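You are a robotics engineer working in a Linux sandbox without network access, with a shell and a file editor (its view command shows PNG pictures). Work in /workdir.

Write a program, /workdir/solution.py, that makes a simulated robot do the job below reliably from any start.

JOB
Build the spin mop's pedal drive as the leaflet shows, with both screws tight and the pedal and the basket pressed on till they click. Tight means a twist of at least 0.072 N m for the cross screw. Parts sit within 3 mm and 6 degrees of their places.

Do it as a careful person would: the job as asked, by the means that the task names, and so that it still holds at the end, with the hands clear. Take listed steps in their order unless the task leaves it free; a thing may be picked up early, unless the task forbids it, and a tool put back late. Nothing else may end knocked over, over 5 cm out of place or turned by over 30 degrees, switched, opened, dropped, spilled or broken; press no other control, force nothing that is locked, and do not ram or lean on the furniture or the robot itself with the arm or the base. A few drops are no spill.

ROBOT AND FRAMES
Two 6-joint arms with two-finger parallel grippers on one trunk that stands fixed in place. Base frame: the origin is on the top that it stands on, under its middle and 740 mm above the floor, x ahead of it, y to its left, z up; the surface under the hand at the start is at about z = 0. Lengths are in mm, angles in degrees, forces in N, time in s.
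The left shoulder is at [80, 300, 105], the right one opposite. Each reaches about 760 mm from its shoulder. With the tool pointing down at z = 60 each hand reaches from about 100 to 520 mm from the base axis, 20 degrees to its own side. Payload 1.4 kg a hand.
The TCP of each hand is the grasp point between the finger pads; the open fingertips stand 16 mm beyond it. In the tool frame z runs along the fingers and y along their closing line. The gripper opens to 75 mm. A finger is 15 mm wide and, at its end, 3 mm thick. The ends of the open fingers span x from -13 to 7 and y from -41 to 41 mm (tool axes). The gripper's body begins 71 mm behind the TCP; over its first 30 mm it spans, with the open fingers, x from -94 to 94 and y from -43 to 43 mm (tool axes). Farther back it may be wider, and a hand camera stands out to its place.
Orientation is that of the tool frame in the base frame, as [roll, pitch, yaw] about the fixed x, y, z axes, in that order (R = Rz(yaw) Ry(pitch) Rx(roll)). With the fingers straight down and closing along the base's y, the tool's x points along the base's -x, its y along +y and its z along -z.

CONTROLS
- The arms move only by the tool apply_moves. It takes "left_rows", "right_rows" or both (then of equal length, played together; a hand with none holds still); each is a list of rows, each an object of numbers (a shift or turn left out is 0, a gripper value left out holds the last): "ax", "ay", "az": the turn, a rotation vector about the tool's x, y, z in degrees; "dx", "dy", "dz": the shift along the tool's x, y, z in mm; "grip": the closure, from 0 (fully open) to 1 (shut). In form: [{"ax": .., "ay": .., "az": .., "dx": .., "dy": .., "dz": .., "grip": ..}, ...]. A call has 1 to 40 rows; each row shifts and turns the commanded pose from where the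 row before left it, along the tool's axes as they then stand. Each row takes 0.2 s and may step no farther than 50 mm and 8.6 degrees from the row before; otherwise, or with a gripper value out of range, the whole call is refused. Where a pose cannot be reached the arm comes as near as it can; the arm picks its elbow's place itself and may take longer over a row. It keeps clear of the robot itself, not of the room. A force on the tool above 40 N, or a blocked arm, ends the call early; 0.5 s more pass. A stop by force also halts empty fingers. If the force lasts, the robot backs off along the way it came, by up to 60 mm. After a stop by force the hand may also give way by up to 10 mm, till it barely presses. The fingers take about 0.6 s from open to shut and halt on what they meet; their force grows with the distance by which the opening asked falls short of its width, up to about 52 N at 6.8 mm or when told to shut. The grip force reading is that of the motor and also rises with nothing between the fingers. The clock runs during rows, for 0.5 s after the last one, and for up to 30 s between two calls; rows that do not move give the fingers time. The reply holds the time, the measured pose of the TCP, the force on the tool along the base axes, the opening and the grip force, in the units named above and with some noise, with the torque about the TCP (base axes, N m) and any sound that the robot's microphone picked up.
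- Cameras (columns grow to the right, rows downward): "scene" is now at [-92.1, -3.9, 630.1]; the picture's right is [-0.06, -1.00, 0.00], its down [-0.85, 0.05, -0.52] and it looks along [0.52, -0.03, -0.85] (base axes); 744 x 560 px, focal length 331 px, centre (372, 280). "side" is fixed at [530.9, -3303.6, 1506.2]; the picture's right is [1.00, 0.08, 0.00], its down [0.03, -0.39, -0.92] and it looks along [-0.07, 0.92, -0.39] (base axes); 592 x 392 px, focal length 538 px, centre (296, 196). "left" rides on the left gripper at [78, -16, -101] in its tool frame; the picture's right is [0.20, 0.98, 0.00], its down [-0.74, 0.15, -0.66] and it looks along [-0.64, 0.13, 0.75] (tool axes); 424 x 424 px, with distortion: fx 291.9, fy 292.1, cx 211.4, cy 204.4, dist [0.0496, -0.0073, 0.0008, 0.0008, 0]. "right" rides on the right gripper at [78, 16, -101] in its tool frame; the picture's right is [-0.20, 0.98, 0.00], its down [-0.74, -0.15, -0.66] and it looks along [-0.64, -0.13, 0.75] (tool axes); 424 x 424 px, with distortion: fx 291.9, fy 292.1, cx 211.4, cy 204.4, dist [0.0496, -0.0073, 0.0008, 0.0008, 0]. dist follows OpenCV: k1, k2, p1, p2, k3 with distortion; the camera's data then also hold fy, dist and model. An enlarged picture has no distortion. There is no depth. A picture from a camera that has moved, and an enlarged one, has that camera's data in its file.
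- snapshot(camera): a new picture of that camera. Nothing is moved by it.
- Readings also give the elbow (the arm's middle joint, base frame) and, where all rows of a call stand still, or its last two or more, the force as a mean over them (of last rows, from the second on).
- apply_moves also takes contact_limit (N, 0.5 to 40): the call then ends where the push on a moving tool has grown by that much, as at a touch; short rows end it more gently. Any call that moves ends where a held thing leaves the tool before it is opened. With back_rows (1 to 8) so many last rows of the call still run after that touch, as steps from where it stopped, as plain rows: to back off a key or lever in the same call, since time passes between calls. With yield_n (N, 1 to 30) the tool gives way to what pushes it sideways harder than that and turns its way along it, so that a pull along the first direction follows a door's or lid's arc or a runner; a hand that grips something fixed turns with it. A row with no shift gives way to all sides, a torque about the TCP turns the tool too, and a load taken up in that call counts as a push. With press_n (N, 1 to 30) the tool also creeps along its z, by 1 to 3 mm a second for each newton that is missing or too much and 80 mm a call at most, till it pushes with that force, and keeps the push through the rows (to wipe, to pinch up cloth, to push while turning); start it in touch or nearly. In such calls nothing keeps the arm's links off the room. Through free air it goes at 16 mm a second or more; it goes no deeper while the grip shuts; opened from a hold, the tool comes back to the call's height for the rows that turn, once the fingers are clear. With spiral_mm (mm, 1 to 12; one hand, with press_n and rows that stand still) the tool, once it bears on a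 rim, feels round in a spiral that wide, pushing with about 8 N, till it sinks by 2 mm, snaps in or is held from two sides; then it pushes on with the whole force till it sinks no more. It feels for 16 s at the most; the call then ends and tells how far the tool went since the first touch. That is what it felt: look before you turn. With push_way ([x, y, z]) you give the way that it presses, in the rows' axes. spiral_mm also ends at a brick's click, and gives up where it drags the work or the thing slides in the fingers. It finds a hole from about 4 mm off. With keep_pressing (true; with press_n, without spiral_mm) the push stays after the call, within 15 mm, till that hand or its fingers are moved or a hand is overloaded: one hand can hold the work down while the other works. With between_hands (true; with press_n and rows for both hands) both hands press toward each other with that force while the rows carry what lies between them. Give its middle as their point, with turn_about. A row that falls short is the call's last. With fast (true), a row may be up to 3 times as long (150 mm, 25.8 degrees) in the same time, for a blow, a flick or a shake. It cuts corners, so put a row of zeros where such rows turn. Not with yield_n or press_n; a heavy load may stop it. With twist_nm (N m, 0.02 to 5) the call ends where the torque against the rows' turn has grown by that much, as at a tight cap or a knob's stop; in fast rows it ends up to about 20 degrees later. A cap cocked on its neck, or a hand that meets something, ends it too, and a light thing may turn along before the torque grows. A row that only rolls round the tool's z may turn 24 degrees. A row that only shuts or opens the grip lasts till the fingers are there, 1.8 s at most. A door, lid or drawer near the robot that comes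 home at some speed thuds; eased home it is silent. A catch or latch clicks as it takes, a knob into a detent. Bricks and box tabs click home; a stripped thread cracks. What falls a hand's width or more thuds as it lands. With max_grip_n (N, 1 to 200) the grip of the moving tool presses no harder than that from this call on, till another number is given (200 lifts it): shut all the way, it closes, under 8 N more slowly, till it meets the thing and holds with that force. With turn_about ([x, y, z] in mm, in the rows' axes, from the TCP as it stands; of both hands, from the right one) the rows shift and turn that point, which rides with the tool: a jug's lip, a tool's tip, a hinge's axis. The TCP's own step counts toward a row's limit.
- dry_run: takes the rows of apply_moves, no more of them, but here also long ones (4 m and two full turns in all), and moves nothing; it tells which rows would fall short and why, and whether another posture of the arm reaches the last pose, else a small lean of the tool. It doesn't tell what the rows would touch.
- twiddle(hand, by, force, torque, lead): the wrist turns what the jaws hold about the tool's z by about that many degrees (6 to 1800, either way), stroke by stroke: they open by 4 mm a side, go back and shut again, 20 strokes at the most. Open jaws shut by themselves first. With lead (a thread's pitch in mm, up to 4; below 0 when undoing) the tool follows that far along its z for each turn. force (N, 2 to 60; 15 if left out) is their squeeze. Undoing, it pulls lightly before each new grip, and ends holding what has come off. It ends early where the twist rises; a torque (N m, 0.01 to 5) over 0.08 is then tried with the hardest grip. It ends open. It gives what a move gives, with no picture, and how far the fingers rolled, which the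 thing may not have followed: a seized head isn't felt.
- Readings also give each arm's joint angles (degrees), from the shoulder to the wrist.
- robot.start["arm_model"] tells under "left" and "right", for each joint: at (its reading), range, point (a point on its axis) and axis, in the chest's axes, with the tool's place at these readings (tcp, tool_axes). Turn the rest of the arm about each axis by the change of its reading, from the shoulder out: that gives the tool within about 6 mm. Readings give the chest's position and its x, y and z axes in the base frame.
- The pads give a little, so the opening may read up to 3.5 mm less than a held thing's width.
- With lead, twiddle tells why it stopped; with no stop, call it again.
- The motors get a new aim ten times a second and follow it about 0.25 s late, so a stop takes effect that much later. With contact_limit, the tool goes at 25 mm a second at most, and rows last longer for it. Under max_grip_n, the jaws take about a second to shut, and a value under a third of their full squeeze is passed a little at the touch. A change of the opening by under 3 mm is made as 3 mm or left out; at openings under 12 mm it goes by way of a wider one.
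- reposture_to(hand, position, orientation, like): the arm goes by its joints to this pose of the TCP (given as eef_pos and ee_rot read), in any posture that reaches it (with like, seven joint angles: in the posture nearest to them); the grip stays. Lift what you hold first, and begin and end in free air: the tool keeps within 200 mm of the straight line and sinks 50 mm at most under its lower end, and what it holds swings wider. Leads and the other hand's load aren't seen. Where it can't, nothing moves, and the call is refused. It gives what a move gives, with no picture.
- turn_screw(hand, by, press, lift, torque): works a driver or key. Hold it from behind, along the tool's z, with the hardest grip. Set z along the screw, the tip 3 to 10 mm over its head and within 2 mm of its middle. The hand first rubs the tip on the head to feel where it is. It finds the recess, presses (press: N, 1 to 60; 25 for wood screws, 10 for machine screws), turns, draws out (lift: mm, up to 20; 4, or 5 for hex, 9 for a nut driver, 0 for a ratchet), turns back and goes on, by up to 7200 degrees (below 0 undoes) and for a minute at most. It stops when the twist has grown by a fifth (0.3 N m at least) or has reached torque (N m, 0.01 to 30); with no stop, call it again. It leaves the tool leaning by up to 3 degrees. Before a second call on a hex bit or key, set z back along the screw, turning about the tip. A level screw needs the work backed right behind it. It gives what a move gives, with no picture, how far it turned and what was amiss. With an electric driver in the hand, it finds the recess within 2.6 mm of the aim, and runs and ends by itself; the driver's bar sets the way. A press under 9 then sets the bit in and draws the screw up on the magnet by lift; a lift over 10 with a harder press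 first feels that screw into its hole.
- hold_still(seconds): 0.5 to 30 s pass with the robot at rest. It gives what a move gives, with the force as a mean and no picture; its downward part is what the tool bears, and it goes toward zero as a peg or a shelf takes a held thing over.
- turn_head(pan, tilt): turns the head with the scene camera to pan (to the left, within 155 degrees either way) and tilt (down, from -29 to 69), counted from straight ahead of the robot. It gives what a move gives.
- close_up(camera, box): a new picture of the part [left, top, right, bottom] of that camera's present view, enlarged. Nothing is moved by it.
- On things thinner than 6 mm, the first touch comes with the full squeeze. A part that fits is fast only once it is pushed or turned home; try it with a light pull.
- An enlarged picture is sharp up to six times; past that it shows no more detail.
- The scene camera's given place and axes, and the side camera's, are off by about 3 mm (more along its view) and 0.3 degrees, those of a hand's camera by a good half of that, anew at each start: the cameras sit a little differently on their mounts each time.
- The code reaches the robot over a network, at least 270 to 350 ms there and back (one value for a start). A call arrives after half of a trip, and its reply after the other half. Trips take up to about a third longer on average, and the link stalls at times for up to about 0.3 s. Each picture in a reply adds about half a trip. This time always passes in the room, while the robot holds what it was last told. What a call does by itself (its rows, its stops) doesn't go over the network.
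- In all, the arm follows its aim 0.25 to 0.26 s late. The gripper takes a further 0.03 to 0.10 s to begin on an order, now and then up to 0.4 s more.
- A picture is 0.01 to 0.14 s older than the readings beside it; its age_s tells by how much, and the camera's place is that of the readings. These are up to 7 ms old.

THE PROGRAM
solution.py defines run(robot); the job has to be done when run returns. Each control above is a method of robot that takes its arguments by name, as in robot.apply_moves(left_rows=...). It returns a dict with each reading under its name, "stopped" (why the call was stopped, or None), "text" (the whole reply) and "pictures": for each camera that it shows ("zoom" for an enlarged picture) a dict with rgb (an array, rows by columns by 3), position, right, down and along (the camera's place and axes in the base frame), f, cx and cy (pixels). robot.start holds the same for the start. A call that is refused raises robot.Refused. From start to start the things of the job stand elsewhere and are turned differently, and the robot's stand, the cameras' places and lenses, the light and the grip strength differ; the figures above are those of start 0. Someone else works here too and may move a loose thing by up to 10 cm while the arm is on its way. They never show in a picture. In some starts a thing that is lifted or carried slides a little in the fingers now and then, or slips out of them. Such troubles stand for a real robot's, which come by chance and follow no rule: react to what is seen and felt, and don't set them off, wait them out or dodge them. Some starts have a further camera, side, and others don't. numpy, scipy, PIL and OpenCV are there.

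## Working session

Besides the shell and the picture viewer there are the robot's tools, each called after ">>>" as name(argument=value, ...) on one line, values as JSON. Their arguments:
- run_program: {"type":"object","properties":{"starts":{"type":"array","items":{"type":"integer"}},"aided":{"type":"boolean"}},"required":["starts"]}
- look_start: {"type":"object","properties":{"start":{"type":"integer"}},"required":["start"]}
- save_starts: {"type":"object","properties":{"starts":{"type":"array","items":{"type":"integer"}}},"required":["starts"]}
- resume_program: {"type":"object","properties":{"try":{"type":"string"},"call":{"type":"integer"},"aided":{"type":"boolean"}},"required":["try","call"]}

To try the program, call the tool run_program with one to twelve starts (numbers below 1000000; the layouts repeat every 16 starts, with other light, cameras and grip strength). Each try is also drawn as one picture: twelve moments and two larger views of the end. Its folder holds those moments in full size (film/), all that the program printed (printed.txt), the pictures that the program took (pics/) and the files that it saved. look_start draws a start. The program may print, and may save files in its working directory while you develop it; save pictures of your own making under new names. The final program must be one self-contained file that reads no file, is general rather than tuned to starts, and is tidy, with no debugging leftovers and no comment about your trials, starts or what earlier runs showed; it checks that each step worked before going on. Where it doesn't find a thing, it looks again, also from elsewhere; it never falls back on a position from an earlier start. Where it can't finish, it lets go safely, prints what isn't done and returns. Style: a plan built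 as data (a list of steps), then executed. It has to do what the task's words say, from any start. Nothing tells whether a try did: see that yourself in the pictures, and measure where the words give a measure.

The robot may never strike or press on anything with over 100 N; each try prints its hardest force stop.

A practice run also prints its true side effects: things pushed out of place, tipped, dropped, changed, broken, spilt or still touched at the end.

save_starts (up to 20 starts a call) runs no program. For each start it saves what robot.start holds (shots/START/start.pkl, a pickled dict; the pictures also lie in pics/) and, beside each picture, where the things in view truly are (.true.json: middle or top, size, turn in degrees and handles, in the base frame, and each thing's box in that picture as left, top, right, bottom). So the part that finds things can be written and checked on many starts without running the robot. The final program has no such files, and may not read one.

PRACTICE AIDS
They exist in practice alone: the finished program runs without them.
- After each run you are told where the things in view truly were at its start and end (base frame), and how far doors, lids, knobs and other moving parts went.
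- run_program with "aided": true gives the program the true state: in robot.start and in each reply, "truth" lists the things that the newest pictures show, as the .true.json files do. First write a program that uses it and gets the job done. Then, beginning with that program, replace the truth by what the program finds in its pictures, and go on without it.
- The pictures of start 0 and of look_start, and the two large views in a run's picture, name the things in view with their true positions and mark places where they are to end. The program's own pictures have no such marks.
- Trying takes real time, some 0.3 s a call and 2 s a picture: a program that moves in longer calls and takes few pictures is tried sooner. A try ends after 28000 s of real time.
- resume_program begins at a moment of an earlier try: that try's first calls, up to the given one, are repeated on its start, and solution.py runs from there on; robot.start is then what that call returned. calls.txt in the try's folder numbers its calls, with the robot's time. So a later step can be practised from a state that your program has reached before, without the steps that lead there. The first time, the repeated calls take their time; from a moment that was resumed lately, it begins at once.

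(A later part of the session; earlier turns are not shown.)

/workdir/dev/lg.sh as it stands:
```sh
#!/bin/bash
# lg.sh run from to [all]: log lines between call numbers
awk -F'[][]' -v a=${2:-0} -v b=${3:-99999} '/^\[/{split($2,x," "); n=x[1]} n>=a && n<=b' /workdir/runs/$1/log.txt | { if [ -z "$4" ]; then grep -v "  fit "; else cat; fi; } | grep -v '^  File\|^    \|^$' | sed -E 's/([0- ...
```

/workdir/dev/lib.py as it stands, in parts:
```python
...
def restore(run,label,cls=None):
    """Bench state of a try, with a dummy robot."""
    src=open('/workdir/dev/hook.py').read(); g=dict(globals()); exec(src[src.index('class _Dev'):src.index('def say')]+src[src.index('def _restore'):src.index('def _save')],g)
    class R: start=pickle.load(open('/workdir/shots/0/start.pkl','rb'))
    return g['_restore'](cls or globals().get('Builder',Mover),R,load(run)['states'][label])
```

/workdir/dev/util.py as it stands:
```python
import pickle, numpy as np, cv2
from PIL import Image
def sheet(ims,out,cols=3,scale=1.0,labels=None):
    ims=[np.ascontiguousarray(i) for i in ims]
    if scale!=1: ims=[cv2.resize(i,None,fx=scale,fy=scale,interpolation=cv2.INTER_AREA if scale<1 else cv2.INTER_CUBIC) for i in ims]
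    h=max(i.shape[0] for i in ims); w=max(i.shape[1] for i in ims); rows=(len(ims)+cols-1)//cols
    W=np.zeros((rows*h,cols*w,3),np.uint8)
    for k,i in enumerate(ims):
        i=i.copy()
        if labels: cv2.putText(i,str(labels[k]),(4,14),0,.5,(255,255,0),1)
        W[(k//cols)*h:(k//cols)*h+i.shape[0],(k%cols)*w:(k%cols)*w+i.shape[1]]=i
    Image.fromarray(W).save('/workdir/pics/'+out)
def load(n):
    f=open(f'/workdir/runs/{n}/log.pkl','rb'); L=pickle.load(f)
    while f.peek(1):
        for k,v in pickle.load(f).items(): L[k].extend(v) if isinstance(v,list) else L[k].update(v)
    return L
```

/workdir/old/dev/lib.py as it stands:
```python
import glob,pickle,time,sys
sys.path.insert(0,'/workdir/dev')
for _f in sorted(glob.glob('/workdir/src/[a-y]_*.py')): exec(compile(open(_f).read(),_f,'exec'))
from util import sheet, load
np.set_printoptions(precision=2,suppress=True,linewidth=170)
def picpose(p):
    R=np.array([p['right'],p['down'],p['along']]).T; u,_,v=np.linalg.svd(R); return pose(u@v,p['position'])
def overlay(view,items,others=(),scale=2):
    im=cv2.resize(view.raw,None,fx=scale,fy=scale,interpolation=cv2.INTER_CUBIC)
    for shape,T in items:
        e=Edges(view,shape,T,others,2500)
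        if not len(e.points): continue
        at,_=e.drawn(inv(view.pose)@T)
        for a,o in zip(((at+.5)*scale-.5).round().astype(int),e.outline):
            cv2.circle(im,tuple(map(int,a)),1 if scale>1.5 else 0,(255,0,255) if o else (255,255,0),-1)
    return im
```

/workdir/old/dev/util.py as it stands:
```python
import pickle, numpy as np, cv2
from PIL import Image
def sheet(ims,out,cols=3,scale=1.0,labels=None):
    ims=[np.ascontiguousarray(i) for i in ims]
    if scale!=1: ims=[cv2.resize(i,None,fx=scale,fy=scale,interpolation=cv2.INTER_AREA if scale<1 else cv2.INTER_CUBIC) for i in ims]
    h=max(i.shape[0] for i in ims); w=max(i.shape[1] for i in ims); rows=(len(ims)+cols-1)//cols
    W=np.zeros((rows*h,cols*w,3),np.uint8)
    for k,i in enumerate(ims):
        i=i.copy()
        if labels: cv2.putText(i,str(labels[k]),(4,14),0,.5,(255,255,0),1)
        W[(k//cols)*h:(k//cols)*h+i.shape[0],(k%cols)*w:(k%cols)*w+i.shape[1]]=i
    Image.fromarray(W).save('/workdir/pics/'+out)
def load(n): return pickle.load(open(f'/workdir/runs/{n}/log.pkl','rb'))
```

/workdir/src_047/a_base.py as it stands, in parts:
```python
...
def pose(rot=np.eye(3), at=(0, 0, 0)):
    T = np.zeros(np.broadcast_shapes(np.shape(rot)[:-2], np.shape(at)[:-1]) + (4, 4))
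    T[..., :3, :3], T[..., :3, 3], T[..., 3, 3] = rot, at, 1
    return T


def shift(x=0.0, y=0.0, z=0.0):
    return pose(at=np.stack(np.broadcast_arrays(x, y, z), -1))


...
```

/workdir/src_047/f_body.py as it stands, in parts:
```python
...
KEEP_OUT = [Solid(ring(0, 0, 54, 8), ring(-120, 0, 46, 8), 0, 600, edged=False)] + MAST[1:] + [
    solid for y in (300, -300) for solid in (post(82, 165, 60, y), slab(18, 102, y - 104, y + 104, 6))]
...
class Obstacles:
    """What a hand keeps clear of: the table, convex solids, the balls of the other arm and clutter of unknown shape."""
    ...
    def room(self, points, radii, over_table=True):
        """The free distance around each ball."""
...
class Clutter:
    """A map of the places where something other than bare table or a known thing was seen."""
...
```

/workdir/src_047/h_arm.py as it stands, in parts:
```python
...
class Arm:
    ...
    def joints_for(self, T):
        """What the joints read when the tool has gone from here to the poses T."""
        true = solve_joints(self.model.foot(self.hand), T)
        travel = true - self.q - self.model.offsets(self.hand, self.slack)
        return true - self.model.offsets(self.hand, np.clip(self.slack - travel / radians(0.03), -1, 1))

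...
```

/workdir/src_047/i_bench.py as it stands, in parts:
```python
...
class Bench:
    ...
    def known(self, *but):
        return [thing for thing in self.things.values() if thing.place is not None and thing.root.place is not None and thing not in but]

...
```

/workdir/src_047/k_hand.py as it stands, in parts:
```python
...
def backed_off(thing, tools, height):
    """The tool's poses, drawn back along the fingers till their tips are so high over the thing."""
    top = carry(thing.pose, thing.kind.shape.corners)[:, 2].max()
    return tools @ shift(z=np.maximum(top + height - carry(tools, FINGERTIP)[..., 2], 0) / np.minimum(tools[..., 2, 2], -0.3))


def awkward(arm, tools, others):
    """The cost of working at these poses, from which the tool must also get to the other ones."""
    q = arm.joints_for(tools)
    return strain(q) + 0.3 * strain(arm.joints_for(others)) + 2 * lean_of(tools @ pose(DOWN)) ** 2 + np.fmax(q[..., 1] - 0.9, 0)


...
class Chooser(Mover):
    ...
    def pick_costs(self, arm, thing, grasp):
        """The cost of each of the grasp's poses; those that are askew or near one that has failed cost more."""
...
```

```bash
cd /workdir && cat src/i_bench.py
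```

```text
# ---------------------------------------------------------------- knowing where things are

@dataclass(eq=False)
class Thing:
    """'place' is its pose on the table, or in its parent (a thing or a hand) while it rides on that; None while it is not known.
    'home' is where it was first picked up, and 'tried' lists the holds that were tried on it since it was last laid down.
    'met' tells whether it was ever seen, 'wound' how far it has been screwed in, and 'fast' whether it was heard or felt to go home."""
    name: str
    kind: Kind
    place: np.ndarray = None
    parent: object = None
    spot: int = None
    home: np.ndarray = None
    met: bool = False
    wound: float = 0.0
    fast: bool = False
    tried: list = field(default_factory=list)

    @property
    def root(self):
        """The thing that bears it, or it itself."""
        return self.parent.root if isinstance(self.parent, Thing) else self

    @property
    def pose(self):
        return self.place if self.parent is None else self.parent.pose @ self.place

    @property
    def middle(self):
        return carry(self.pose, self.kind.shape.centre)

    @property
    def askew(self):
        """Whether it has toppled, or leans or lies on something by mishap."""
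        off = to_twist(inv(self.kind.resting(self.pose)) @ self.pose)
        return not self.parent and (norm(off[3:]) > radians(6) or norm(off[:3]) > 9)

    def turned(self, axis, most, step=2.0):
        """Its pose, and those turned about an axis through its middle by up to 'most' degrees either way."""
        angles = radians(np.arange(0, most + 0.1, step))
        turns = pose(Rotation.from_rotvec(np.outer(np.r_[angles, -angles[1:]], axis)).as_matrix())
        return pose(at=self.middle) @ turns @ pose(at=-self.middle) @ self.pose

    def put(self, place, parent=None):
        self.place, self.parent, self.spot = place, parent, None


def peaks(image, most, floor):
    """The rows and columns of an image's highest local maxima."""
    found = np.argwhere((image == cv2.dilate(image, np.ones((9, 9), np.uint8))) & (image > floor))
    return found[np.argsort(-image[tuple(found.T)])][:most]


def paint(mask, view, points):
    """Fills the outline that the points have in the view."""
    ahead = carry(inv(view.pose), points)
    ahead = ahead[ahead[:, 2] > 10]
    if len(ahead) > 2:
        cv2.fillConvexPoly(mask, cv2.convexHull(view.pixel(ahead).clip(-2e4, 2e4).round().astype(np.int32)), 1)


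class Bench:
    """The robot's arms and cameras, and what they have found out about the things on the table."""
    GOOD = 0.6

    def __init__(self, robot):
        self.robot, self.model, self.clutter = robot, Calibration(robot.start), Clutter()
        self.arms = {hand: Arm(robot, hand, self.model) for hand in SIDES}
        self.lenses = {name: View(robot.start["pictures"][name], np.eye(4)) for name in ("scene", *SIDES)}
        table = kinds()
        self.things = {name: Thing(name, table[name.rstrip(" 12")]) for name in (
            "leaflet", "housing", "cover", "basket", "white gear", "yellow gear", "spindle", "bar", "pedal", "screwdriver",
            "block", "rest", "spring", "screw 1", "screw 2")}
        self.things["spring"].put(shift(z=SPRING_ON_REST), self.things["rest"])

    def known(self, *but):
        return [thing for thing in self.things.values() if thing.place is not None and thing.root.place is not None and thing not in but]

    def other(self, arm):
        return next(other for other in self.arms.values() if other is not arm)

    def obstacles(self, arm, *but, planned=True):
        """What is in the way of an arm, with the other arm where it is planned to be or where it now is."""
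        other = self.other(arm)
        frames = self.model.frames(other.hand, other.q[None] if not planned else FOLDED[None] if other.station is None else other.station)
        centres, radii = arm_balls(frames)
        balls = gripper_balls(other.hand, other.width)[-21:]
        centres = np.concatenate([centres, carry(frames[-1], np.r_[balls[:, :3], [[-8, 0, -10], [-30, 0, -45]]])], 1)
        placed = [(thing.kind.blocks, thing.pose) for thing in self.known(arm.load, *but)] + [(KEEP_OUT, np.eye(4))]
        return Obstacles(placed, (np.concatenate(centres), np.tile(np.r_[radii, balls[:, 3], 45, 55], len(centres))), self.clutter)

    # ------------------------------------------------------------ taking pictures

    def camera(self, name):
        arm = self.arms.get(name)
        return self.model.camera(name, arm.q, arm.slack) if arm else self.model.camera(name)

    def viewed(self, name, picture):
        where = self.camera(name)
        clouds = [cloud for hand, arm in self.arms.items() if hand != name for cloud in arm_outlines(arm.frames, hand, arm.width)]
        clouds += [solid.corners for solid in MAST]
        return View(picture, where, self.lenses[name].white, [carry(inv(where), cloud) for cloud in clouds], name)

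    def zoomed(self, name, corner, size):
        box = np.r_[corner, corner + size].round(2).tolist()
        return self.robot.close_up(camera=name, box=box)["pictures"]["zoom"]

    def picture(self, name, centre=None, radius=None):
        """A view of a ball around this centre, as near as the camera has it, or all that the camera sees."""
        lens = self.lenses[name]
        size, middle = lens.size.astype(float), lens.size / 2
        if centre is not None:
            lens.pose = self.camera(name)
            middle, reach = lens.ball(centre, radius)
            size *= np.clip(2 * reach / size.min(), 1 / 6, 1)
        return self.viewed(name, self.zoomed(name, np.clip(middle - size / 2, 0, lens.size - size), size))

    def overview(self):
        """The scene camera's whole view, at twice the size."""
        half = self.lenses["scene"].size / 2
        tiles = [[self.zoomed("scene", half * [i, j], half) for i in (0, 1)] for j in (0, 1)]
        return self.viewed("scene", dict(tiles[0][0], rgb=np.vstack([np.hstack([t["rgb"] for t in row]) for row in tiles])))

    def hiding(self, view, thing, at):
        """The shapes that may stand between the camera and a thing near this point."""
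        eye, others = view.pose[:3, 3], []
        way = unit(at - eye)
        for other in self.known(thing):
            along = (other.middle - eye) @ way
            aside = norm(other.middle - eye - along * way)
            if aside < other.kind.shape.radius + thing.kind.shape.radius and along < norm(at - eye) + 100:
                others.append((other.kind.shape, other.pose))
        arm = self.arms.get(view.camera)
        return others + ([(fingers(arm.width), arm.pose)] if arm else [])

    # ------------------------------------------------------------ looking at things whose place is roughly known

    def fitted(self, view, thing, starts, reach, spread):
        held = isinstance(thing.parent, Arm)
        others = self.hiding(view, thing, carry(starts[0], thing.kind.shape.centre))
        axes = thing.parent.pose[:3, :3] if thing.parent else np.eye(3)
        return locate(view, thing.kind.shape, starts, reach, spread, others, axes, level=not held)

    def best_twin(self, thing, found):
        """The best of the fits that are whole teeth apart."""
        kind, others = thing.kind, self.hiding(found.view, thing, carry(found.pose, thing.kind.shape.centre))
        twins = [fit(found.view, kind.shape, found.pose @ spin(k * kind.period / kind.twins), doubt(0.3, 0.5), 0, others)
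                 for k in range(1, kind.twins)]
        return max([found] + twins, key=lambda f: f.edges)

    def note(self, thing, found):
        """Takes in a fit of a thing that rests on the table."""
        frame = levelled(found.pose @ inv(thing.kind.lie))
        if thing.spot is None or np.abs(to_twist(inv(self.model.spot(thing.spot)) @ frame) * [1, 1, 0, 0, 0, 50]).max() > self.error(found.view.camera):
            thing.spot = self.model.new_spot(frame, 20)
        covariance = found.covariance(thing.kind.shape)
        arm = self.arms.get(found.view.camera)
        q, slack = (arm.q, arm.slack) if arm else (np.zeros(6), np.zeros(6))
        thing.place = self.model.add(Sighting(found.view.camera, q, slack, found.local, covariance, thing.spot, thing.kind.lie))
        thing.met, found.view.pose = True, self.camera(found.view.camera)
        for other in self.known(thing):
            if other.spot is not None:
                other.place = self.model.spot(other.spot) @ other.kind.lie

    def error(self, camera):
        """How far off, in mm, a thing may seem to this camera, by how well it is calibrated."""
        postures = len({tuple(s.q.round(1)) for s in self.model.sightings if s.camera == camera})
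        return 5 if camera == "scene" else (45, 22, 14, 10, 7)[min(postures, 4)]

    def is_level(self, thing, found):
        """Whether a fit has the thing lying on the table, for all that the camera can tell."""
        off, error = to_twist(inv(thing.kind.resting(found.pose)) @ found.pose), self.error(found.view.camera)
        return off @ np.linalg.solve(found.covariance(thing.kind.shape) + np.diag(doubt(error / 3, error / 6) ** 2), off) < 30

    def sight(self, camera, thing, reach=8, view=None):
        """Looks at a thing where it should rest on the table. Tells whether it is there."""
        view = view or self.picture(camera, thing.middle, thing.kind.shape.radius + reach + 4)
        if thing.askew:
            return self.sight_askew(view, thing, thing.turned(thing.pose[:3, 2], 8, 4), reach, self.GOOD)
        spread = doubt(max(2, reach / 3), [0.12 * reach + 0.5] * 2 + [3])
        fits = [self.fitted(view, thing, thing.turned(UP, 0.25 * reach), reach, spread)]
        if fits[0].merit < 0.8:
            fits += [self.fitted(view, thing, [fits[0].pose], 2, spread), self.fitted(view, thing, thing.turned(UP, 12, 3), reach + 10, spread)]
        best = max(fits, key=lambda f: f.merit)
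        if best.merit > self.GOOD and not self.is_level(thing, best):
            fits += [self.fitted(view, thing, [thing.kind.resting(best.pose), thing.pose], reach, doubt([4, 4, 0.3], [0.1, 0.1, 3]))]
        found = max(fits, key=lambda f: (f.merit + 0.04 * (f is fits[0])) * self.is_level(thing, f))
        moved = norm(carry(found.pose, thing.kind.shape.centre) - thing.middle) > reach + 4
        there = found.merit > max(self.GOOD, moved * thing.kind.least) and self.is_level(thing, found)
        if there and found.share > 0.2:
            self.note(thing, found)
        fallen = thing.home is not None and best.merit > 0.8
        return there or fallen and self.sight_askew(view, thing, [best.pose], 2, 0.8)

    def sight_askew(self, view, thing, starts, reach, least):
        """Looks at a thing that may lie anyhow. Tells whether it is there."""
        found = self.fitted(view, thing, starts, reach, doubt(10, 8))
        found = self.fitted(view, thing, found.pose @ spin(radians([0, -5, 5, -10, 10])), 2, doubt(3, 4))
        if found.merit > least and found.share > 0.3:
            thing.put(self.best_twin(thing, found).pose)
        return found.merit > least and found.share > 0.3

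    def sight_rider(self, view, thing, starts, reach, spread):
        """Looks at a thing that is held or lies on another one, and takes over its pose there. Tells whether it is there."""
        found = self.fitted(view, thing, starts, reach, spread)
        if found.merit > self.GOOD:
            shape, start = thing.kind.shape, min(starts, key=lambda T: norm(to_twist(inv(T) @ found.pose) * [1, 1, 1, 50, 50, 50]))
            prior = np.linalg.inv(stiffness_of(shape, start, spread, thing.parent.pose[:3, :3]))
            step = prior @ np.linalg.solve(prior + found.covariance(shape), to_twist(inv(start) @ found.pose))
            thing.place = inv(thing.parent.pose) @ start @ from_twist(step)
        return found.merit > self.GOOD

    def find_mount(self, arm):
        """Finds where the hand's camera sits, from how it sees the fingers."""
        view = self.picture(arm.hand, arm.pose[:3, 3], arm.width / 2 + 22)
        found = locate(view, fingers(arm.width), [arm.pose], 6, doubt(3, 0.1), level=False)
        if found.outline > 0.3:
            eye = inv(found.local)[:3, 3]
            self.model.add_mount(arm.hand, eye + FINGERS_SEEM_NEARER * unit(eye))

    # ------------------------------------------------------------ searching

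    def silhouettes(self, view, *but):
        mask = np.zeros(view.raw.shape[:2], np.uint8)
        for thing in self.known(*but):
            for block in thing.kind.blocks[:1 if thing.name == "leaflet" else None]:
                paint(mask, view, carry(thing.pose, block.corners))
        return cv2.dilate(mask, np.ones((2 * int(view.f / 130) + 1,) * 2, np.uint8))

    def find_leaflet(self, view):
        """Finds the leaflet by its three rows of four teal drawings, and then by its outline. Tells whether it was found."""
        lines = norm(np.dstack(slopes(blurred(view.rgb[..., 1], 1.0))), axis=2) > 0.04 * view.rgb[..., 1] + view.grain
        drawn = np.minimum(*(blurred(mask.astype(np.float32), view.f / 70) for mask in (view.tinted("teal") > 0.25, lines)))
        inside = [(x, 0, z) for x in (-150, -50, 50, 150) for z in (48, 135, 210)]
        outside = [(x, 0, z) for x in (-150, -50, 50, 150) for z in (0, 275)] + [(x, 0, z) for x in (-225, 225) for z in (48, 135, 210)]
        x, y = (grid.ravel() for grid in np.mgrid[200:900:16, -700:700:16])
        yaws = np.arctan2(y, x) + np.arange(-1.6, 1.6, 0.1)[:, None] - pi / 2

        def scored(yaw):
            column, row = view.project(carry(flat(x, y, yaw) @ CARD, inside + outside)).clip(0, view.size - 1).astype(int).T
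            return np.sqrt(drawn[row[:12], column[:12]]).mean(0) - drawn[row[12:], column[12:]].mean(0)

        leaflet, scores = self.things["leaflet"], np.array([scored(yaw) for yaw in yaws])
        for _ in range(20):
            i, j = np.unravel_index(np.argmax(scores), scores.shape)
            starts = flat(x[j], y[j], yaws[i, j] + radians([0, -3, 3, -6, 6]))
            found = self.fitted(view, leaflet, starts, 15, doubt([9, 9, 1], [0.3, 0.3, 3]))
            if found.merit > 0.55 and found.share > 0.4:
                leaflet.put(levelled(found.pose))
                return True
            scores[(np.hypot(x - x[j], y - y[j]) < 40) & (np.abs(yaws - yaws[i, j]) < 0.25)] = -1
        return False

    def table_top(self, view, grid, pixels):
        """Which points of a level grid the view shows on the table: within the hull of the grey ground before the wall."""
        seen = view.shows(pixels) & (cv2.transform(grid, inv(self.things["leaflet"].pose)[1:2]) < 100)
        grey = cv2.erode((seen & (sample(view.strange, pixels) == 0)).astype(np.uint8), np.ones((5, 5)))
        _, labels, stats, _ = cv2.connectedComponentsWithStats(grey)
        hull, areas = np.zeros_like(grey), stats[:, cv2.CC_STAT_AREA] * (np.arange(len(stats)) > 0)
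        if areas.any():
            cv2.fillConvexPoly(hull, cv2.convexHull(cv2.findNonZero((areas > 0.2 * areas.max())[labels].astype(np.uint8))), 1)
        return seen & (hull > 0)

    def candidates(self, view, thing, *beneath):
        """Places where the view shows a patch of about the thing's colour and size, on the table or on the things 'beneath'."""
        shape = thing.kind.shape
        cell = max(1.5, shape.radius / 12)
        grid = np.stack(np.broadcast_arrays(*np.ogrid[-120:900:cell, -800:800:cell], carry(thing.kind.lie, shape.centre)[2]), -1, dtype=np.float32)
        pixels = view.pixel(cv2.transform(grid, inv(view.pose)[:3])).astype(np.float32)
        usable = self.table_top(view, grid, pixels) & (sample(self.silhouettes(view, thing, *beneath), pixels) == 0)
        patch = sample(view.tinted(shape.colour) if shape.colour else view.speckle, pixels)
        if thing.name == "basket":
            patch = np.maximum(patch - 0.35, sample(view.speckle, pixels))
        width = shape.radius / cell
        crowd = blurred(patch if shape.colour else np.maximum(patch, sample(view.strange, pixels)), 1.1 * width)
        lumps = blurred(patch * usable, 0.4 * width) - (0.8 if shape.colour else 1.5) * crowd
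        return [grid[i, j] for i, j in peaks(lumps * usable, 6, 0.03)]

    def stands_out(self, found, shape):
        """How much more the fitted outline of a metal thing is marked inside than the ground around it."""
        view, inside = found.view, np.zeros(found.view.raw.shape[:2], np.uint8)
        paint(inside, view, carry(found.pose, shape.corners))
        apart = cv2.distanceTransform(1 - inside, cv2.DIST_L2, 3) * found.local[2, 3] / view.f
        marks = norm(np.dstack(slopes(blurred(view.rgb, 1.0))), axis=2) / (view.rgb.mean(2) + 0.1) > 0.04 + 2 * view.grain
        return marks[inside > 0].mean() - 3 * (marks | (view.strange > 0))[(apart > 2.5) & (apart < 6)].mean()

    def search(self, view, thing):
        """Looks for a thing all over the view, and at the likely places closely. Tells whether it was found."""
        kind, metal = thing.kind, thing.kind.shape.colour is None
        turns = spin(np.linspace(0, kind.period, int(kind.period / radians(15 if metal else 5)) + 1, endpoint=False))
        centre = carry(kind.lie, kind.shape.centre) * [1, 1, 0]
        for point in self.candidates(view, thing):
            rough = self.fitted(view.around(point, 1.9 * kind.shape.radius), thing, shift(*point[:2]) @ turns @ pose(at=-centre) @ kind.lie,
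                                0.4 * kind.shape.radius, doubt([4, 4, 1], [0.4, 0.4, 4]))
            if rough.merit < (0.4 if metal else kind.least - 0.17):
                continue
            middle = carry(rough.pose, kind.shape.centre)
            near = self.picture(view.camera, middle, 1.3 * kind.shape.radius + 10)
            starts = shift(*middle) @ (turns if metal else turns[:1]) @ shift(*-middle) @ rough.pose
            thing.put(rough.pose)
            found = self.fitted(near, thing, starts, 4, doubt([3, 3, 1.5], [0.6, 0.6, 4]))
            if found.share > 0.4 and found.merit > kind.least and (not metal or found.merit + self.stands_out(found, kind.shape) > 1.25):
                thing.put(found.pose)
                self.note(thing, self.best_twin(thing, found))
                return True
            thing.put(None)
        return False

    def search_askew(self, view, thing):
        """Looks for a coloured thing that has fallen on another one or has toppled."""
        kind, shape, period = thing.kind, thing.kind.shape, thing.kind.period / thing.kind.twins
        heading, lean, yaw = np.array([(heading, lean, yaw) for lean in radians(kind.leans) for heading in np.linspace(0, 2 * pi, 2 + int(lean / 0.06))[1:]
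                                       for yaw in np.arange(0, period, min(period / 2, radians(12)))]).T
        poses = pose(turn(2, heading) @ turn(0, lean) @ turn(2, yaw - heading) @ kind.lie[:3, :3]) @ pose(at=-shape.centre)
        heights = 10 - carry(poses, shape.corners)[..., 2:].min(1)
        unlike = [other for other in self.known() if other.kind.shape.colour != shape.colour and other.name != "leaflet"]
        for point in self.candidates(view, thing, *unlike)[:3]:
            near = self.picture(view.camera, point, 1.5 * shape.radius + 15)
            if self.sight_askew(near, thing, pose(at=near.on_level(near.project(point), heights)) @ poses, 0.4 * shape.radius, kind.least):
                return

    def has_gone(self, view, thing):
        """Whether the thing's place is in plain view, and it is not there."""
        shown = Edges(view, thing.kind.shape, thing.pose, self.hiding(view, thing, thing.middle)).share
        return view.is_near(thing.middle) and shown > 0.35 and not self.sight(view.camera, thing, 6)

    def survey(self, view):
        """Checks the loose things that the view should show, searches for the missing ones and maps the rest."""
        if self.things["leaflet"].place is None and not self.find_leaflet(view):
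            return
        loose = [thing for thing in self.things.values() if not thing.parent and thing.name != "leaflet"]
        for thing in loose:
            if thing.place is not None and self.has_gone(view, thing):
                thing.put(None)
        for thing in loose:
            if thing.place is None and not self.search(view, thing) and thing.met and thing.kind.shape.colour:
                self.search_askew(view, thing)
        self.clutter.update(view, view.strange, self.silhouettes(view))
```

```bash
cd /workdir && dev/lg.sh 048_start43 1113 1141 all | grep "fit.*driver" | head; cd dev && cat > t67.py <<'E'
from lib import *
say=lambda *a:print(*a)
def why(b,th,g):
    for arm in b.arms.values():
        tools=th.pose@g.poses; looks=backed_off(th,tools,30); aw=awkward(arm,tools,looks); c=b.pick_costs(arm,th,g)
        print(arm.hand,'aw',aw.round(1),'\n   c',c.round(1))
        k=np.argmin(aw); q=arm.joints_for(tools[k]); w=g.width+10
        if np.isfinite(aw[k]):
            print('   rooms',{t.name:round(float(b.room(arm,Obstacles([(t.kind.blocks,t.pose)],((),()),Clutter()),q,w))) for t in b.known(th) if norm(t.middle-th.middle)<250},'clutter',b.room(arm,Obstacles([(KEEP_OUT,shift(-999))],((),()),b.clutter),q,w),'body',b.room(arm,b.body,q,w),len(arm.banned))
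if __name__=='__main__':
  for s in (47,43):
    b=restore(f'048_start{s}','11 screwdriver',Worker); th=b.things['screwdriver']; print(s,th.middle,th.pose[:3,2],th.askew); why(b,th,th.kind.grasps[1])
    im=b.clutter.taken[::-1,::-1].astype(np.uint8)*255; cv2.imwrite(f'/workdir/pics/m{s%2}{s}.png',im)
  F=[F for F in load('048_start43')['fits'] if F['name']=='screwdriver' and F['n']>1113]
  for f in F: print(f['n'],f['cam'],f['merit'],f['found'][:3].round(2).tolist())
E
python t67.py | cut -c1-250
```

```text
[1117 1959s] fit right screwdriver 0.92/0.88 sh0.87 d [-1.2 -0.6 1.1] r [ 0.2 -0.1 0.5]
[1119 1962s] fit right screwdriver 0.89/0.87 sh0.86 d [-0.5 -0.7 0.4] r [0.9 0.2 0.4]
[1141 1987s] fit scene screwdriver 0.75/0.77 sh1.00 d [-19.7 -44.2 39.5] r [-23.2 -41.8 90. ]
[1141 1987s] fit scene screwdriver 0.77/0.79 sh1.00 d [ 1.7 -0.8 -3.5] r [ 1.2 -7.7 -1.9]
47 [387.17 121.16  68.27] [-0.72 -0.16  0.68] True
left aw [inf inf inf inf inf inf inf inf inf inf inf inf inf inf inf inf inf inf inf inf inf inf] 
   c [inf inf inf inf inf inf inf inf inf inf inf inf inf inf inf inf inf inf inf inf inf inf]
right aw [inf inf inf inf inf inf inf inf inf inf inf inf inf inf inf inf inf inf inf inf inf inf] 
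   c [inf inf inf inf inf inf inf inf inf inf inf inf inf inf inf inf inf inf inf inf inf inf]
43 [ 193.07 -127.85   10.85] [-0.14  0.99  0.08] False
left aw [inf inf inf inf inf inf inf inf inf inf inf 0.9 inf 0.5 inf 0.5 inf 0.7 inf 0.9 1.4 2. ] 
   c [inf inf inf inf inf inf inf inf inf inf inf 1.4 inf 1.  inf 1.  inf 1.1 inf 1.3 1.8 2.4]
   rooms {'housing': 2, 'cover': 2, 'white gear': 2, 'yellow gear': 2, 'spindle': 2, 'bar': 2, 'pedal': 2, 'rest': 2, 'spring': 2, 'screw 1': 2, 'screw 2': 2} clutter 1.8145989319373816 body 66.40244589278947 0
right aw [0.5 0.7 0.5 1.1 0.7 2.6 1.3 inf 2.4 3.9 5.4 inf inf inf inf inf inf inf inf inf inf inf] 
   c [1.  1.1 0.9 1.5 1.1 3.  1.7 inf 2.8 4.3 5.8 inf inf inf inf inf inf inf inf inf inf inf]
   rooms {'housing': 2, 'cover': 2, 'white gear': 2, 'yellow gear': 2, 'spindle': 2, 'bar': 2, 'pedal': 2, 'rest': 2, 'spring': 2, 'screw 1': 2, 'screw 2': 2} clutter 2.0809706589271277 body 69.05582427978516 0
1117 right (np.float64(0.9198113207547169), np.float64(0.8786610878661087), np.float64(0.8659420289855072)) [[-0.01, -0.99, -0.15, 207.22], [0.08, -0.15, 0.99, -229.3], [-1.0, -0.0, 0.08, 3.83]]
1119 right (np.float64(0.8894009216589862), np.float64(0.8686440677966102), np.float64(0.855072463768116)) [[-0.02, -0.99, -0.15, 207.5], [0.09, -0.15, 0.98, -229.61], [-1.0, 0.0, 0.09, 1.87]]
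1140 scene (np.float64(0.325), np.float64(0.3951890034364261), np.float64(1.0)) [[-0.01, 1.0, -0.08, 202.44], [-0.07, -0.08, -0.99, 77.27], [-1.0, 0.0, 0.07, 2.76]]
1141 scene (np.float64(0.746938775510204), np.float64(0.7710843373493976), np.float64(1.0)) [[0.63, -0.75, -0.19, 191.49], [0.29, -0.0, 0.96, -214.35], [-0.72, -0.66, 0.21, 39.23]]
1141 scene (np.float64(0.7727272727272727), np.float64(0.7903225806451613), np.float64(1.0)) [[0.73, -0.66, -0.19, 192.79], [0.28, 0.03, 0.96, -215.3], [-0.62, -0.75, 0.21, 36.32]]
```

```bash
cd /workdir && cat src/e_see.py; grep -n -A22 "^class Shape" src/c_shape.py
```

```text
# ---------------------------------------------------------------- pictures

def tint(colour, rgb):
    """How much white-balanced pixels (the table is 1, 1, 1) look like the colour, from 0 to 1."""
    r, g, b = rgb[..., 0], rgb[..., 1], rgb[..., 2]
    level = (r + g + b) / 3 + 0.05
    pale = np.clip((0.5 - (rgb.max(-1) - rgb.min(-1)) / level) / 0.2, 0, 1)
    if colour == "teal":
        value = (np.minimum(g, b + 0.1 * level) - r - 1.5 * np.maximum(0, b - g - 0.12 * level)) / level / 0.55
    elif colour == "yellow":
        value = (np.minimum(r, g / 0.8) - b) / level / 0.9 * np.clip((g / (r + 0.01) - 0.66) / 0.08, 0, 1)
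    elif colour == "wood":
        value = (r - b) / level / 0.55 * np.clip((g / (r + 0.01) - 0.48) / 0.08, 0, 1)
    elif colour == "red":
        value = (r - 1.35 * np.maximum(g, b)) / level / 0.7
    elif colour == "blue":
        value = (b - np.maximum(r, 1.15 * g)) / level / 0.45
    elif colour == "black":
        value = (0.85 - level) / 0.4 * pale
    elif colour == "handle":
        value = tint("red", rgb) + tint("black", rgb)
    else:
        value = (level - 0.85) / 0.6 * pale
    return np.clip(value, 0, 1)


def sample(image, pixels):
    """Bilinear values of the image at a grid of pixels."""
    grid = pixels.astype(np.float32)
    return cv2.remap(image, grid[..., 0], grid[..., 1], cv2.INTER_LINEAR, borderMode=cv2.BORDER_REPLICATE)


def blurred(image, sigma):
    return cv2.GaussianBlur(image, (0, 0), sigma)


def slopes(image):
    return [cv2.Sobel(image, cv2.CV_32F, 1 - k, k, scale=1 / 8) for k in (0, 1)]


def level_and_chroma(rgb):
    r, g, b = cv2.split(rgb)
    return (r + g + b) / 3, cv2.max(cv2.max(r, g), b) - cv2.min(cv2.min(r, g), b)


class View:
    """An undistorted picture with its lens; 'pose' is the best guess of where the camera stood."""

    def __init__(self, picture, where, white=None, covers=(), camera=None):
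        self.raw, self.camera = picture["rgb"], camera
        self.f, self.centre = float(picture["f"]), np.array([picture["cx"], picture["cy"]]) - 0.5
        self.size = np.array(self.raw.shape[1::-1])
        self.pose, self.covers = where, covers
        self.white = self.table_colour() if white is None else white
        self.rgb = self.raw.astype(np.float32) / self.white.astype(np.float32)
        self.tints, self.levels = {}, {}

    def table_colour(self):
        """The commonest grey that is not dark."""
        pixels = cv2.blur(self.raw, (5, 5))[::4, ::4].reshape(-1, 3).astype(float)
        grey = pixels[(np.ptp(pixels, axis=1) < 0.22 * pixels.mean(1)) & (pixels.mean(1) > 75)]
        return np.median(grey, axis=0) if len(grey) > 50 else np.full(3, 135.0)

    @cached_property
    def grain(self):
        """The slope that mere noise gives."""
        return float(np.median(norm(np.dstack(slopes(blurred(self.rgb[-560:, -744:], 0.9)))[::3, ::3], axis=2)))

    @cached_property
    def free(self):
        """The pixels that none of the covering outlines (the robot's own body) takes."""
        mask = np.ones(self.raw.shape[:2], np.uint8)
        for points in self.covers:
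            ahead = points[points[:, 2] > 10]
            if len(ahead) > 2:
                cv2.fillConvexPoly(mask, cv2.convexHull(self.pixel(ahead).clip(-2e4, 2e4).round().astype(np.int32)), 0)
        return mask

    @cached_property
    def speckle(self):
        """Small grey marks on grey ground, as bare metal makes them."""
        level, chroma = level_and_chroma(blurred(self.rgb, 0.7))
        grey = chroma < 0.3 * level + 0.03
        ground, chroma = level_and_chroma(cv2.medianBlur(self.raw, 31) / self.white.astype(np.float32))
        return np.clip(np.abs(level / (ground + 0.02) - 1) / 0.25 - 0.15, 0, 1) * (grey & (chroma < 0.25 * ground))

    @cached_property
    def strange(self):
        """The pixels that show neither the bare table nor a shadow on it."""
        level, chroma = level_and_chroma(blurred(self.rgb, 1.2))
        return cv2.morphologyEx(((chroma > 0.22 * level) | (level < 0.42)).astype(np.uint8), cv2.MORPH_OPEN, np.ones((3, 3)))

    def tinted(self, colour):
        if colour not in self.tints:
            self.tints = {colour: np.vstack([tint(colour, rows) for rows in np.array_split(blurred(self.rgb, 0.7), 8)])}
        return self.tints[colour]

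    def features(self, colour, scale):
        """At a reduced scale: the edges' direction (as a doubled angle) and the slope of the tint."""
        if (colour, scale) not in self.levels:
            small = cv2.resize(self.rgb, None, fx=scale, fy=scale, interpolation=cv2.INTER_AREA)
            gx, gy = slopes(blurred(small, 0.6))
            strength = (gx * gx + gy * gy).sum(2)
            layers = [layer.sum(2) / (strength + 0.04 ** 2) for layer in (gx * gx - gy * gy, 2 * gx * gy)]
            layers += [-3 * g for g in slopes(tint(colour, small))] if colour else [0 * strength] * 2
            free = cv2.resize(self.free, small.shape[1::-1], interpolation=cv2.INTER_NEAREST)
            self.levels[colour, scale] = blurred(np.dstack(layers) * free[..., None], 0.7)
        return self.levels[colour, scale]

    def pixel(self, local):
        return self.centre + self.f * local[..., :2] / np.maximum(local[..., 2:], 1.0)

    def project(self, points):
        return self.pixel(carry(inv(self.pose), points))

    def ball(self, centre, radius):
        """The middle and the radius, in pixels, of a ball."""
        local = carry(inv(self.pose), centre)
        return self.pixel(local), radius * self.f * norm(local) / max(local[2], 30) ** 2

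    def around(self, centre, radius):
        """The part of the view that shows a ball."""
        middle, reach = self.ball(centre, radius)
        (left, top), (right, bottom) = (middle + [[-reach - 16], [reach + 16]]).clip(0, self.size).astype(int)
        cx, cy = self.centre + 0.5 - [left, top]
        return View({"rgb": self.raw[top:bottom, left:right], "f": self.f, "cx": cx, "cy": cy}, self.pose, self.white, self.covers, self.camera)

    def rays(self, pixels):
        offsets = (np.asarray(pixels, float) - self.centre) / self.f
        return np.concatenate([offsets, np.ones_like(offsets[..., :1])], -1) @ self.pose[:3, :3].T

    def on_level(self, pixels, z):
        ways = self.rays(pixels)
        return self.pose[:3, 3] + ways * ((z - self.pose[2, 3]) / np.minimum(ways[..., 2:], -1e-3))

    def is_near(self, points):
        """Whether the camera can judge what is at these points; those of the hands are short-sighted."""
        return norm(points - self.pose[:3, 3], axis=-1) < (440 if self.camera in SIDES else np.inf)

    def shows(self, pixels, margin=3):
        column, row = np.moveaxis(pixels.round().clip(0, self.size - 1).astype(int), -1, 0)
        return ((pixels > margin) & (pixels < self.size - 1 - margin)).all(-1) & (self.free[row, column] > 0)


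class Edges:
    """The edge points of a shape at the pose T that a view shows, given other things that may hide them."""

    def __init__(self, view, shape, T, others=(), most=500):
        self.view, self.shape = view, shape
        points, tangents, n1, n2, kind = shape.marks
        eye = carry(inv(T), view.pose[:3, 3])
        ways = unit(eye - points)
        f1, f2 = (n1 * ways).sum(1), (n2 * ways).sum(1)
        contour = np.where(kind == WIRE, True, (f1 * f2 < 0) & (kind != OPENING))
        use = contour | np.where(kind == OPENING, f2 > 0.2, (f1 > 0) & (f2 > 0) & (kind == SHARP))
        use &= np.abs((tangents * ways).sum(1)) < 0.97
        pick = np.flatnonzero(use)
        pick = pick[np.linspace(0, len(pick) - 1, min(len(pick), 3 * most)).astype(int)]
        points, tangents, n1, n2, kind, ways, contour = (x[pick] for x in (points, tangents, n1, n2, kind, ways, contour))
        outward = unit(np.cross(tangents, ways))
        outward *= np.sign(np.where(kind == WIRE, n1[:, 2], (outward * (n1 + n2)).sum(1)) + 1e-9)[:, None]
        points = points + outward * np.abs(n1[:, 2:]) * (kind == WIRE)[:, None]
        lifted = points + 0.12 * outward * contour[:, None] + 0.3 * ways
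        shown = ~shape.hides(lifted, ways)
        whole = shown.sum()
        shown &= view.shows(view.project(carry(T, points)))
        for other, place in others:
            into = inv(place) @ T
            shown[shown] = ~other.hides(carry(into, lifted[shown]), ways[shown] @ into[:3, :3].T)
        self.share = shown.sum() / max(whole, 1)
        keep = np.flatnonzero(shown)
        keep = keep[np.linspace(0, len(keep) - 1, min(len(keep), most)).astype(int)]
        self.index = pick[keep]
        self.points, self.tangents, self.outward = points[keep], tangents[keep], outward[keep]
        gap = 0.2 + 2.5 * norm(eye - shape.centre) / view.f
        self.outline = contour[keep] & ~shape.hides(self.points + gap * self.outward + 60 * ways[keep], -ways[keep])

    def drawn(self, local):
        """Pixels and outward normals of the points, with the shape at this pose in the camera's frame."""
        at = self.view.pixel(carry(local, self.points))
        along = self.view.pixel(carry(local, self.points + 0.1 * self.tangents)) - at
        normal = unit(along[:, ::-1] * [1, -1])
        out = self.view.pixel(carry(local, self.points + 0.1 * self.outward)) - at
        return at, normal * np.sign((normal * out).sum(1) + 1e-12)[:, None]

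    def search(self, local, reach):
        """Looks along each point's normal for the picture's edge: its pixel, the normal and a weight."""
        at, normal = self.drawn(local)
        steps = np.arange(-np.ceil(reach) - 4, np.ceil(reach) + 4.1, 0.5)
        line = at[:, None] + normal[:, None] * steps[:, None]
        side = (normal[:, ::-1] * [1, -1])[:, None]
        colours = sum(sample(self.view.rgb, line + k * side) for k in (-1, 0, 1)) / 3
        slope = norm(gaussian_filter1d(colours, 1.6, axis=1, order=1), axis=2) * 2
        score = slope / (slope + 0.12)
        if self.shape.colour:
            own = sample(self.view.tinted(self.shape.colour), line)
            inner, outer = np.roll(own, 5, 1), np.roll(own, -5, 1)
            change = np.clip(inner - outer, 0, 1)
            score *= np.where(self.outline[:, None], 0.15 + 0.85 * change, 0.1 + 0.4 * np.maximum(inner, outer))
        peak = (slope >= np.roll(slope, 1, 1)) & (slope > np.roll(slope, -1, 1)) & (np.abs(steps) <= reach)
        best = np.argmax(score * peak * np.exp(-0.5 * (steps / (0.7 * reach)) ** 2), axis=1).clip(1, len(steps) - 2)
        rows = np.arange(len(at))
        left, mid, right = slope[rows, best - 1], slope[rows, best], slope[rows, best + 1]
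        offset = steps[best] + 0.25 * np.clip((right - left) / np.maximum(2 * mid - left - right, 1e-6), -2, 2)
        found = at + normal * offset[:, None]
        clear = peak[rows, best] & (mid > max(0.012, 2.2 * min(self.view.grain, 0.015))) & self.view.shows(found, 2)
        return found, normal, score[rows, best] * clear

    def terms(self, local, found, normal, weight, spread):
        """Normal equations for a twist of the shape in its own frame, and the points' misses in pixels."""
        p = carry(local, self.points)
        miss = ((found - self.view.pixel(p)) * normal).sum(1)
        pull = np.c_[normal, -(normal * p[:, :2]).sum(1) / p[:, 2]] * (self.view.f / p[:, 2:]) @ local[:3, :3]
        J = np.c_[pull, np.cross(self.points, pull)]
        w = weight * np.clip(1 - (miss / spread) ** 2, 0, 1) ** 2
        return (J.T * w) @ J, J.T @ (w * miss), miss


@dataclass
class Fit:
    """A shape fitted to a picture: its pose, the share of its outline and of all its edges that the picture
    bears out, the share of them that is in sight, and the information on the pose."""
    view: View
    pose: np.ndarray
    outline: float = 0.0
    edges: float = 0.0
    share: float = 0.0
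    information: np.ndarray = field(default_factory=lambda: np.zeros((6, 6)))

    def __post_init__(self):
        self.local = inv(self.view.pose) @ self.pose
        self.merit = (self.outline + self.edges) / 2

    def covariance(self, shape):
        """The doubt of the pose, with that which flaws of the shape add, most of all to its distance."""
        depth = (inv(self.local)[:3, 3] - shape.centre) * shape.flaw / shape.radius
        flaws = np.diag(np.r_[[0.1] * 3, [shape.flaw / shape.radius] * 3] ** 2) + np.pad(np.outer(depth, depth), (0, 3))
        return np.linalg.inv(self.information + np.diag(doubt(100, 60) ** -2)) + flaws


def stiffness_of(shape, T, spread, axes):
    """The information on a twist of the shape at T, given the doubt of its middle along and about the axes."""
    into = adjoint(pose(axes.T @ T[:3, :3]) @ pose(at=-shape.centre))
    return into.T @ np.diag(1 / spread ** 2) @ into


def fit(view, shape, start, spread, reach, others=(), axes=np.eye(3)):
    """Refines a pose on the edges. 'spread' is the start's doubt along and about the axes;
    'reach' is how far, in mm, the edges are sought at first."""
    stiffness, T = stiffness_of(shape, start, spread, axes), start
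    for stage, share in enumerate((1, 0.7, 0.45, 0.25, 0.12, 0, 0)):
        if stage in (0, 2, 5):
            edges = Edges(view, shape, T, others)
            if len(edges.points) < 12:
                return Fit(view, start)
        local = inv(view.pose) @ T
        pixels = max(2.5, min(45, share * reach * view.f / max(carry(local, shape.centre)[2], 50)))
        found, normal, weight = edges.search(local, pixels)
        trust = min(1, 150 / len(weight)) / (0.15 * pixels) ** 2
        for narrow in (1.6, 1.0, 0.7):
            H, push, miss = edges.terms(inv(view.pose) @ T, found, normal, weight * trust, narrow * pixels)
            T = T @ from_twist(np.linalg.solve(H + stiffness, push - stiffness @ to_twist(inv(start) @ T)))
    borne = (np.abs(miss) < 1.3) & (weight > 0.03)
    outline = (borne & (weight > 0.05))[edges.outline].mean() if edges.outline.sum() > 12 else borne.mean()
    return Fit(view, T, outline, borne.mean(), edges.share, H)


def sweep(view, shape, T, reach, others=(), level=True):
    """Slides the shape's edges over the picture by up to 'reach' mm. Gives the best score and the pose there,
    at the same height or, if not 'level', at the same distance."""
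    edges = Edges(view, shape, T, others, 250)
    if len(edges.points) < 12:
        return 0.0, T
    local = inv(view.pose) @ T
    middle = carry(local, shape.centre)
    scale = 2 ** (np.round(2 * np.log2(min(1, max(middle[2], 50) / (view.f * shape.grain * 0.8)))) / 2)
    at, normal = edges.drawn(local)
    at = ((at + 0.5) * scale - 0.5).round().astype(int)
    low, span = at.min(0), int(reach * view.f / max(middle[2], 50) * scale) + 1
    template = np.zeros((*(at.max(0) - low + 1)[::-1], 4), np.float32)
    nx, ny = normal.T
    np.add.at(template, tuple((at - low).T[::-1]), np.c_[nx * nx - ny * ny, 2 * nx * ny, normal * edges.outline[:, None]])
    window = cv2.warpAffine(view.features(shape.colour, scale), np.float32([[1, 0, span - low[0]], [0, 1, span - low[1]]]),
                            (template.shape[1] + 2 * span, template.shape[0] + 2 * span), flags=cv2.INTER_NEAREST)
    _, score, _, best = cv2.minMaxLoc(cv2.matchTemplate(window, template, cv2.TM_CCORR) / len(at))
    pixel, centre = view.pixel(middle) + (np.array(best) - span) / scale, carry(T, shape.centre)
    there = view.on_level(pixel, centre[2]) if level else view.pose[:3, 3] + view.rays(pixel) * middle[2]
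    return score, pose(at=there - centre) @ T


def locate(view, shape, starts, reach, spread, others=(), axes=np.eye(3), level=True):
    """The best fit of a shape from several start poses, each of which may be off by 'reach' mm."""
    swept = sorted((sweep(view, shape, T, reach, others, level) for T in starts), key=lambda s: -s[0])
    if reach > 15:
        near = carry(swept[0][1], shape.centre)
        swept = [sweep(view, shape, pose(at=near - carry(T, shape.centre)) @ T, 0.3 * shape.radius + 3, others, level) for T in starts]
        swept.sort(key=lambda s: -s[0])
    fits = [fit(view, shape, T, spread, 1.5 * shape.grain + 0.03 * shape.radius, others, axes) for T in [starts[0]] + [T for _, T in swept[:3]]]
    return max(fits, key=lambda f: f.merit * min(1, 0.5 + f.share / 0.3) + 0.02 * (f is fits[0]))


86:class Shape:
87-    """A thing as a union of convex solids, with points spread along its edges; 'grain' is their spacing,
88-    and 'flaw' how far the solids may be from the real thing."""
89-
90-    def __init__(self, solids, colour, grain, lines=(), flaw=None):
91-        self.solids, self.colour, self.grain, self.lines = solids, colour, grain, list(lines)
92-        self.flaw = flaw or (0.1 if colour else 0.3)
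93-        self.corners = np.concatenate([s.corners for s in solids] + [line[:2] for line in lines])
94-        self.centre = (self.corners.min(0) + self.corners.max(0)) / 2
95-        self.radius = norm(self.corners - self.centre, axis=1).max()
96-        self.centres, self.radii = np.reshape([s.centre for s in solids], (-1, 3)), np.array([s.radius for s in solids])
97-
98-    def spread(self, edges):
99-        rows = []
100-        for a, b, n1, n2, kind in edges:
101-            n = max(1, round(norm(b - a) / self.grain))
102-            rows.append(np.c_[a + np.outer((np.arange(n) + 0.5) / n, b - a), np.tile(np.r_[unit(b - a), n1, n2, kind], (n, 1))])
103-        return np.concatenate(rows + [np.zeros((0, 13))])
104-
105-    @cached_property
106-    def marks(self):
107-        """Of each edge point: its place, its tangent, the normals of its two faces and its kind."""
108-        rows = self.spread([edge for solid in self.solids for edge in solid.edges])
```

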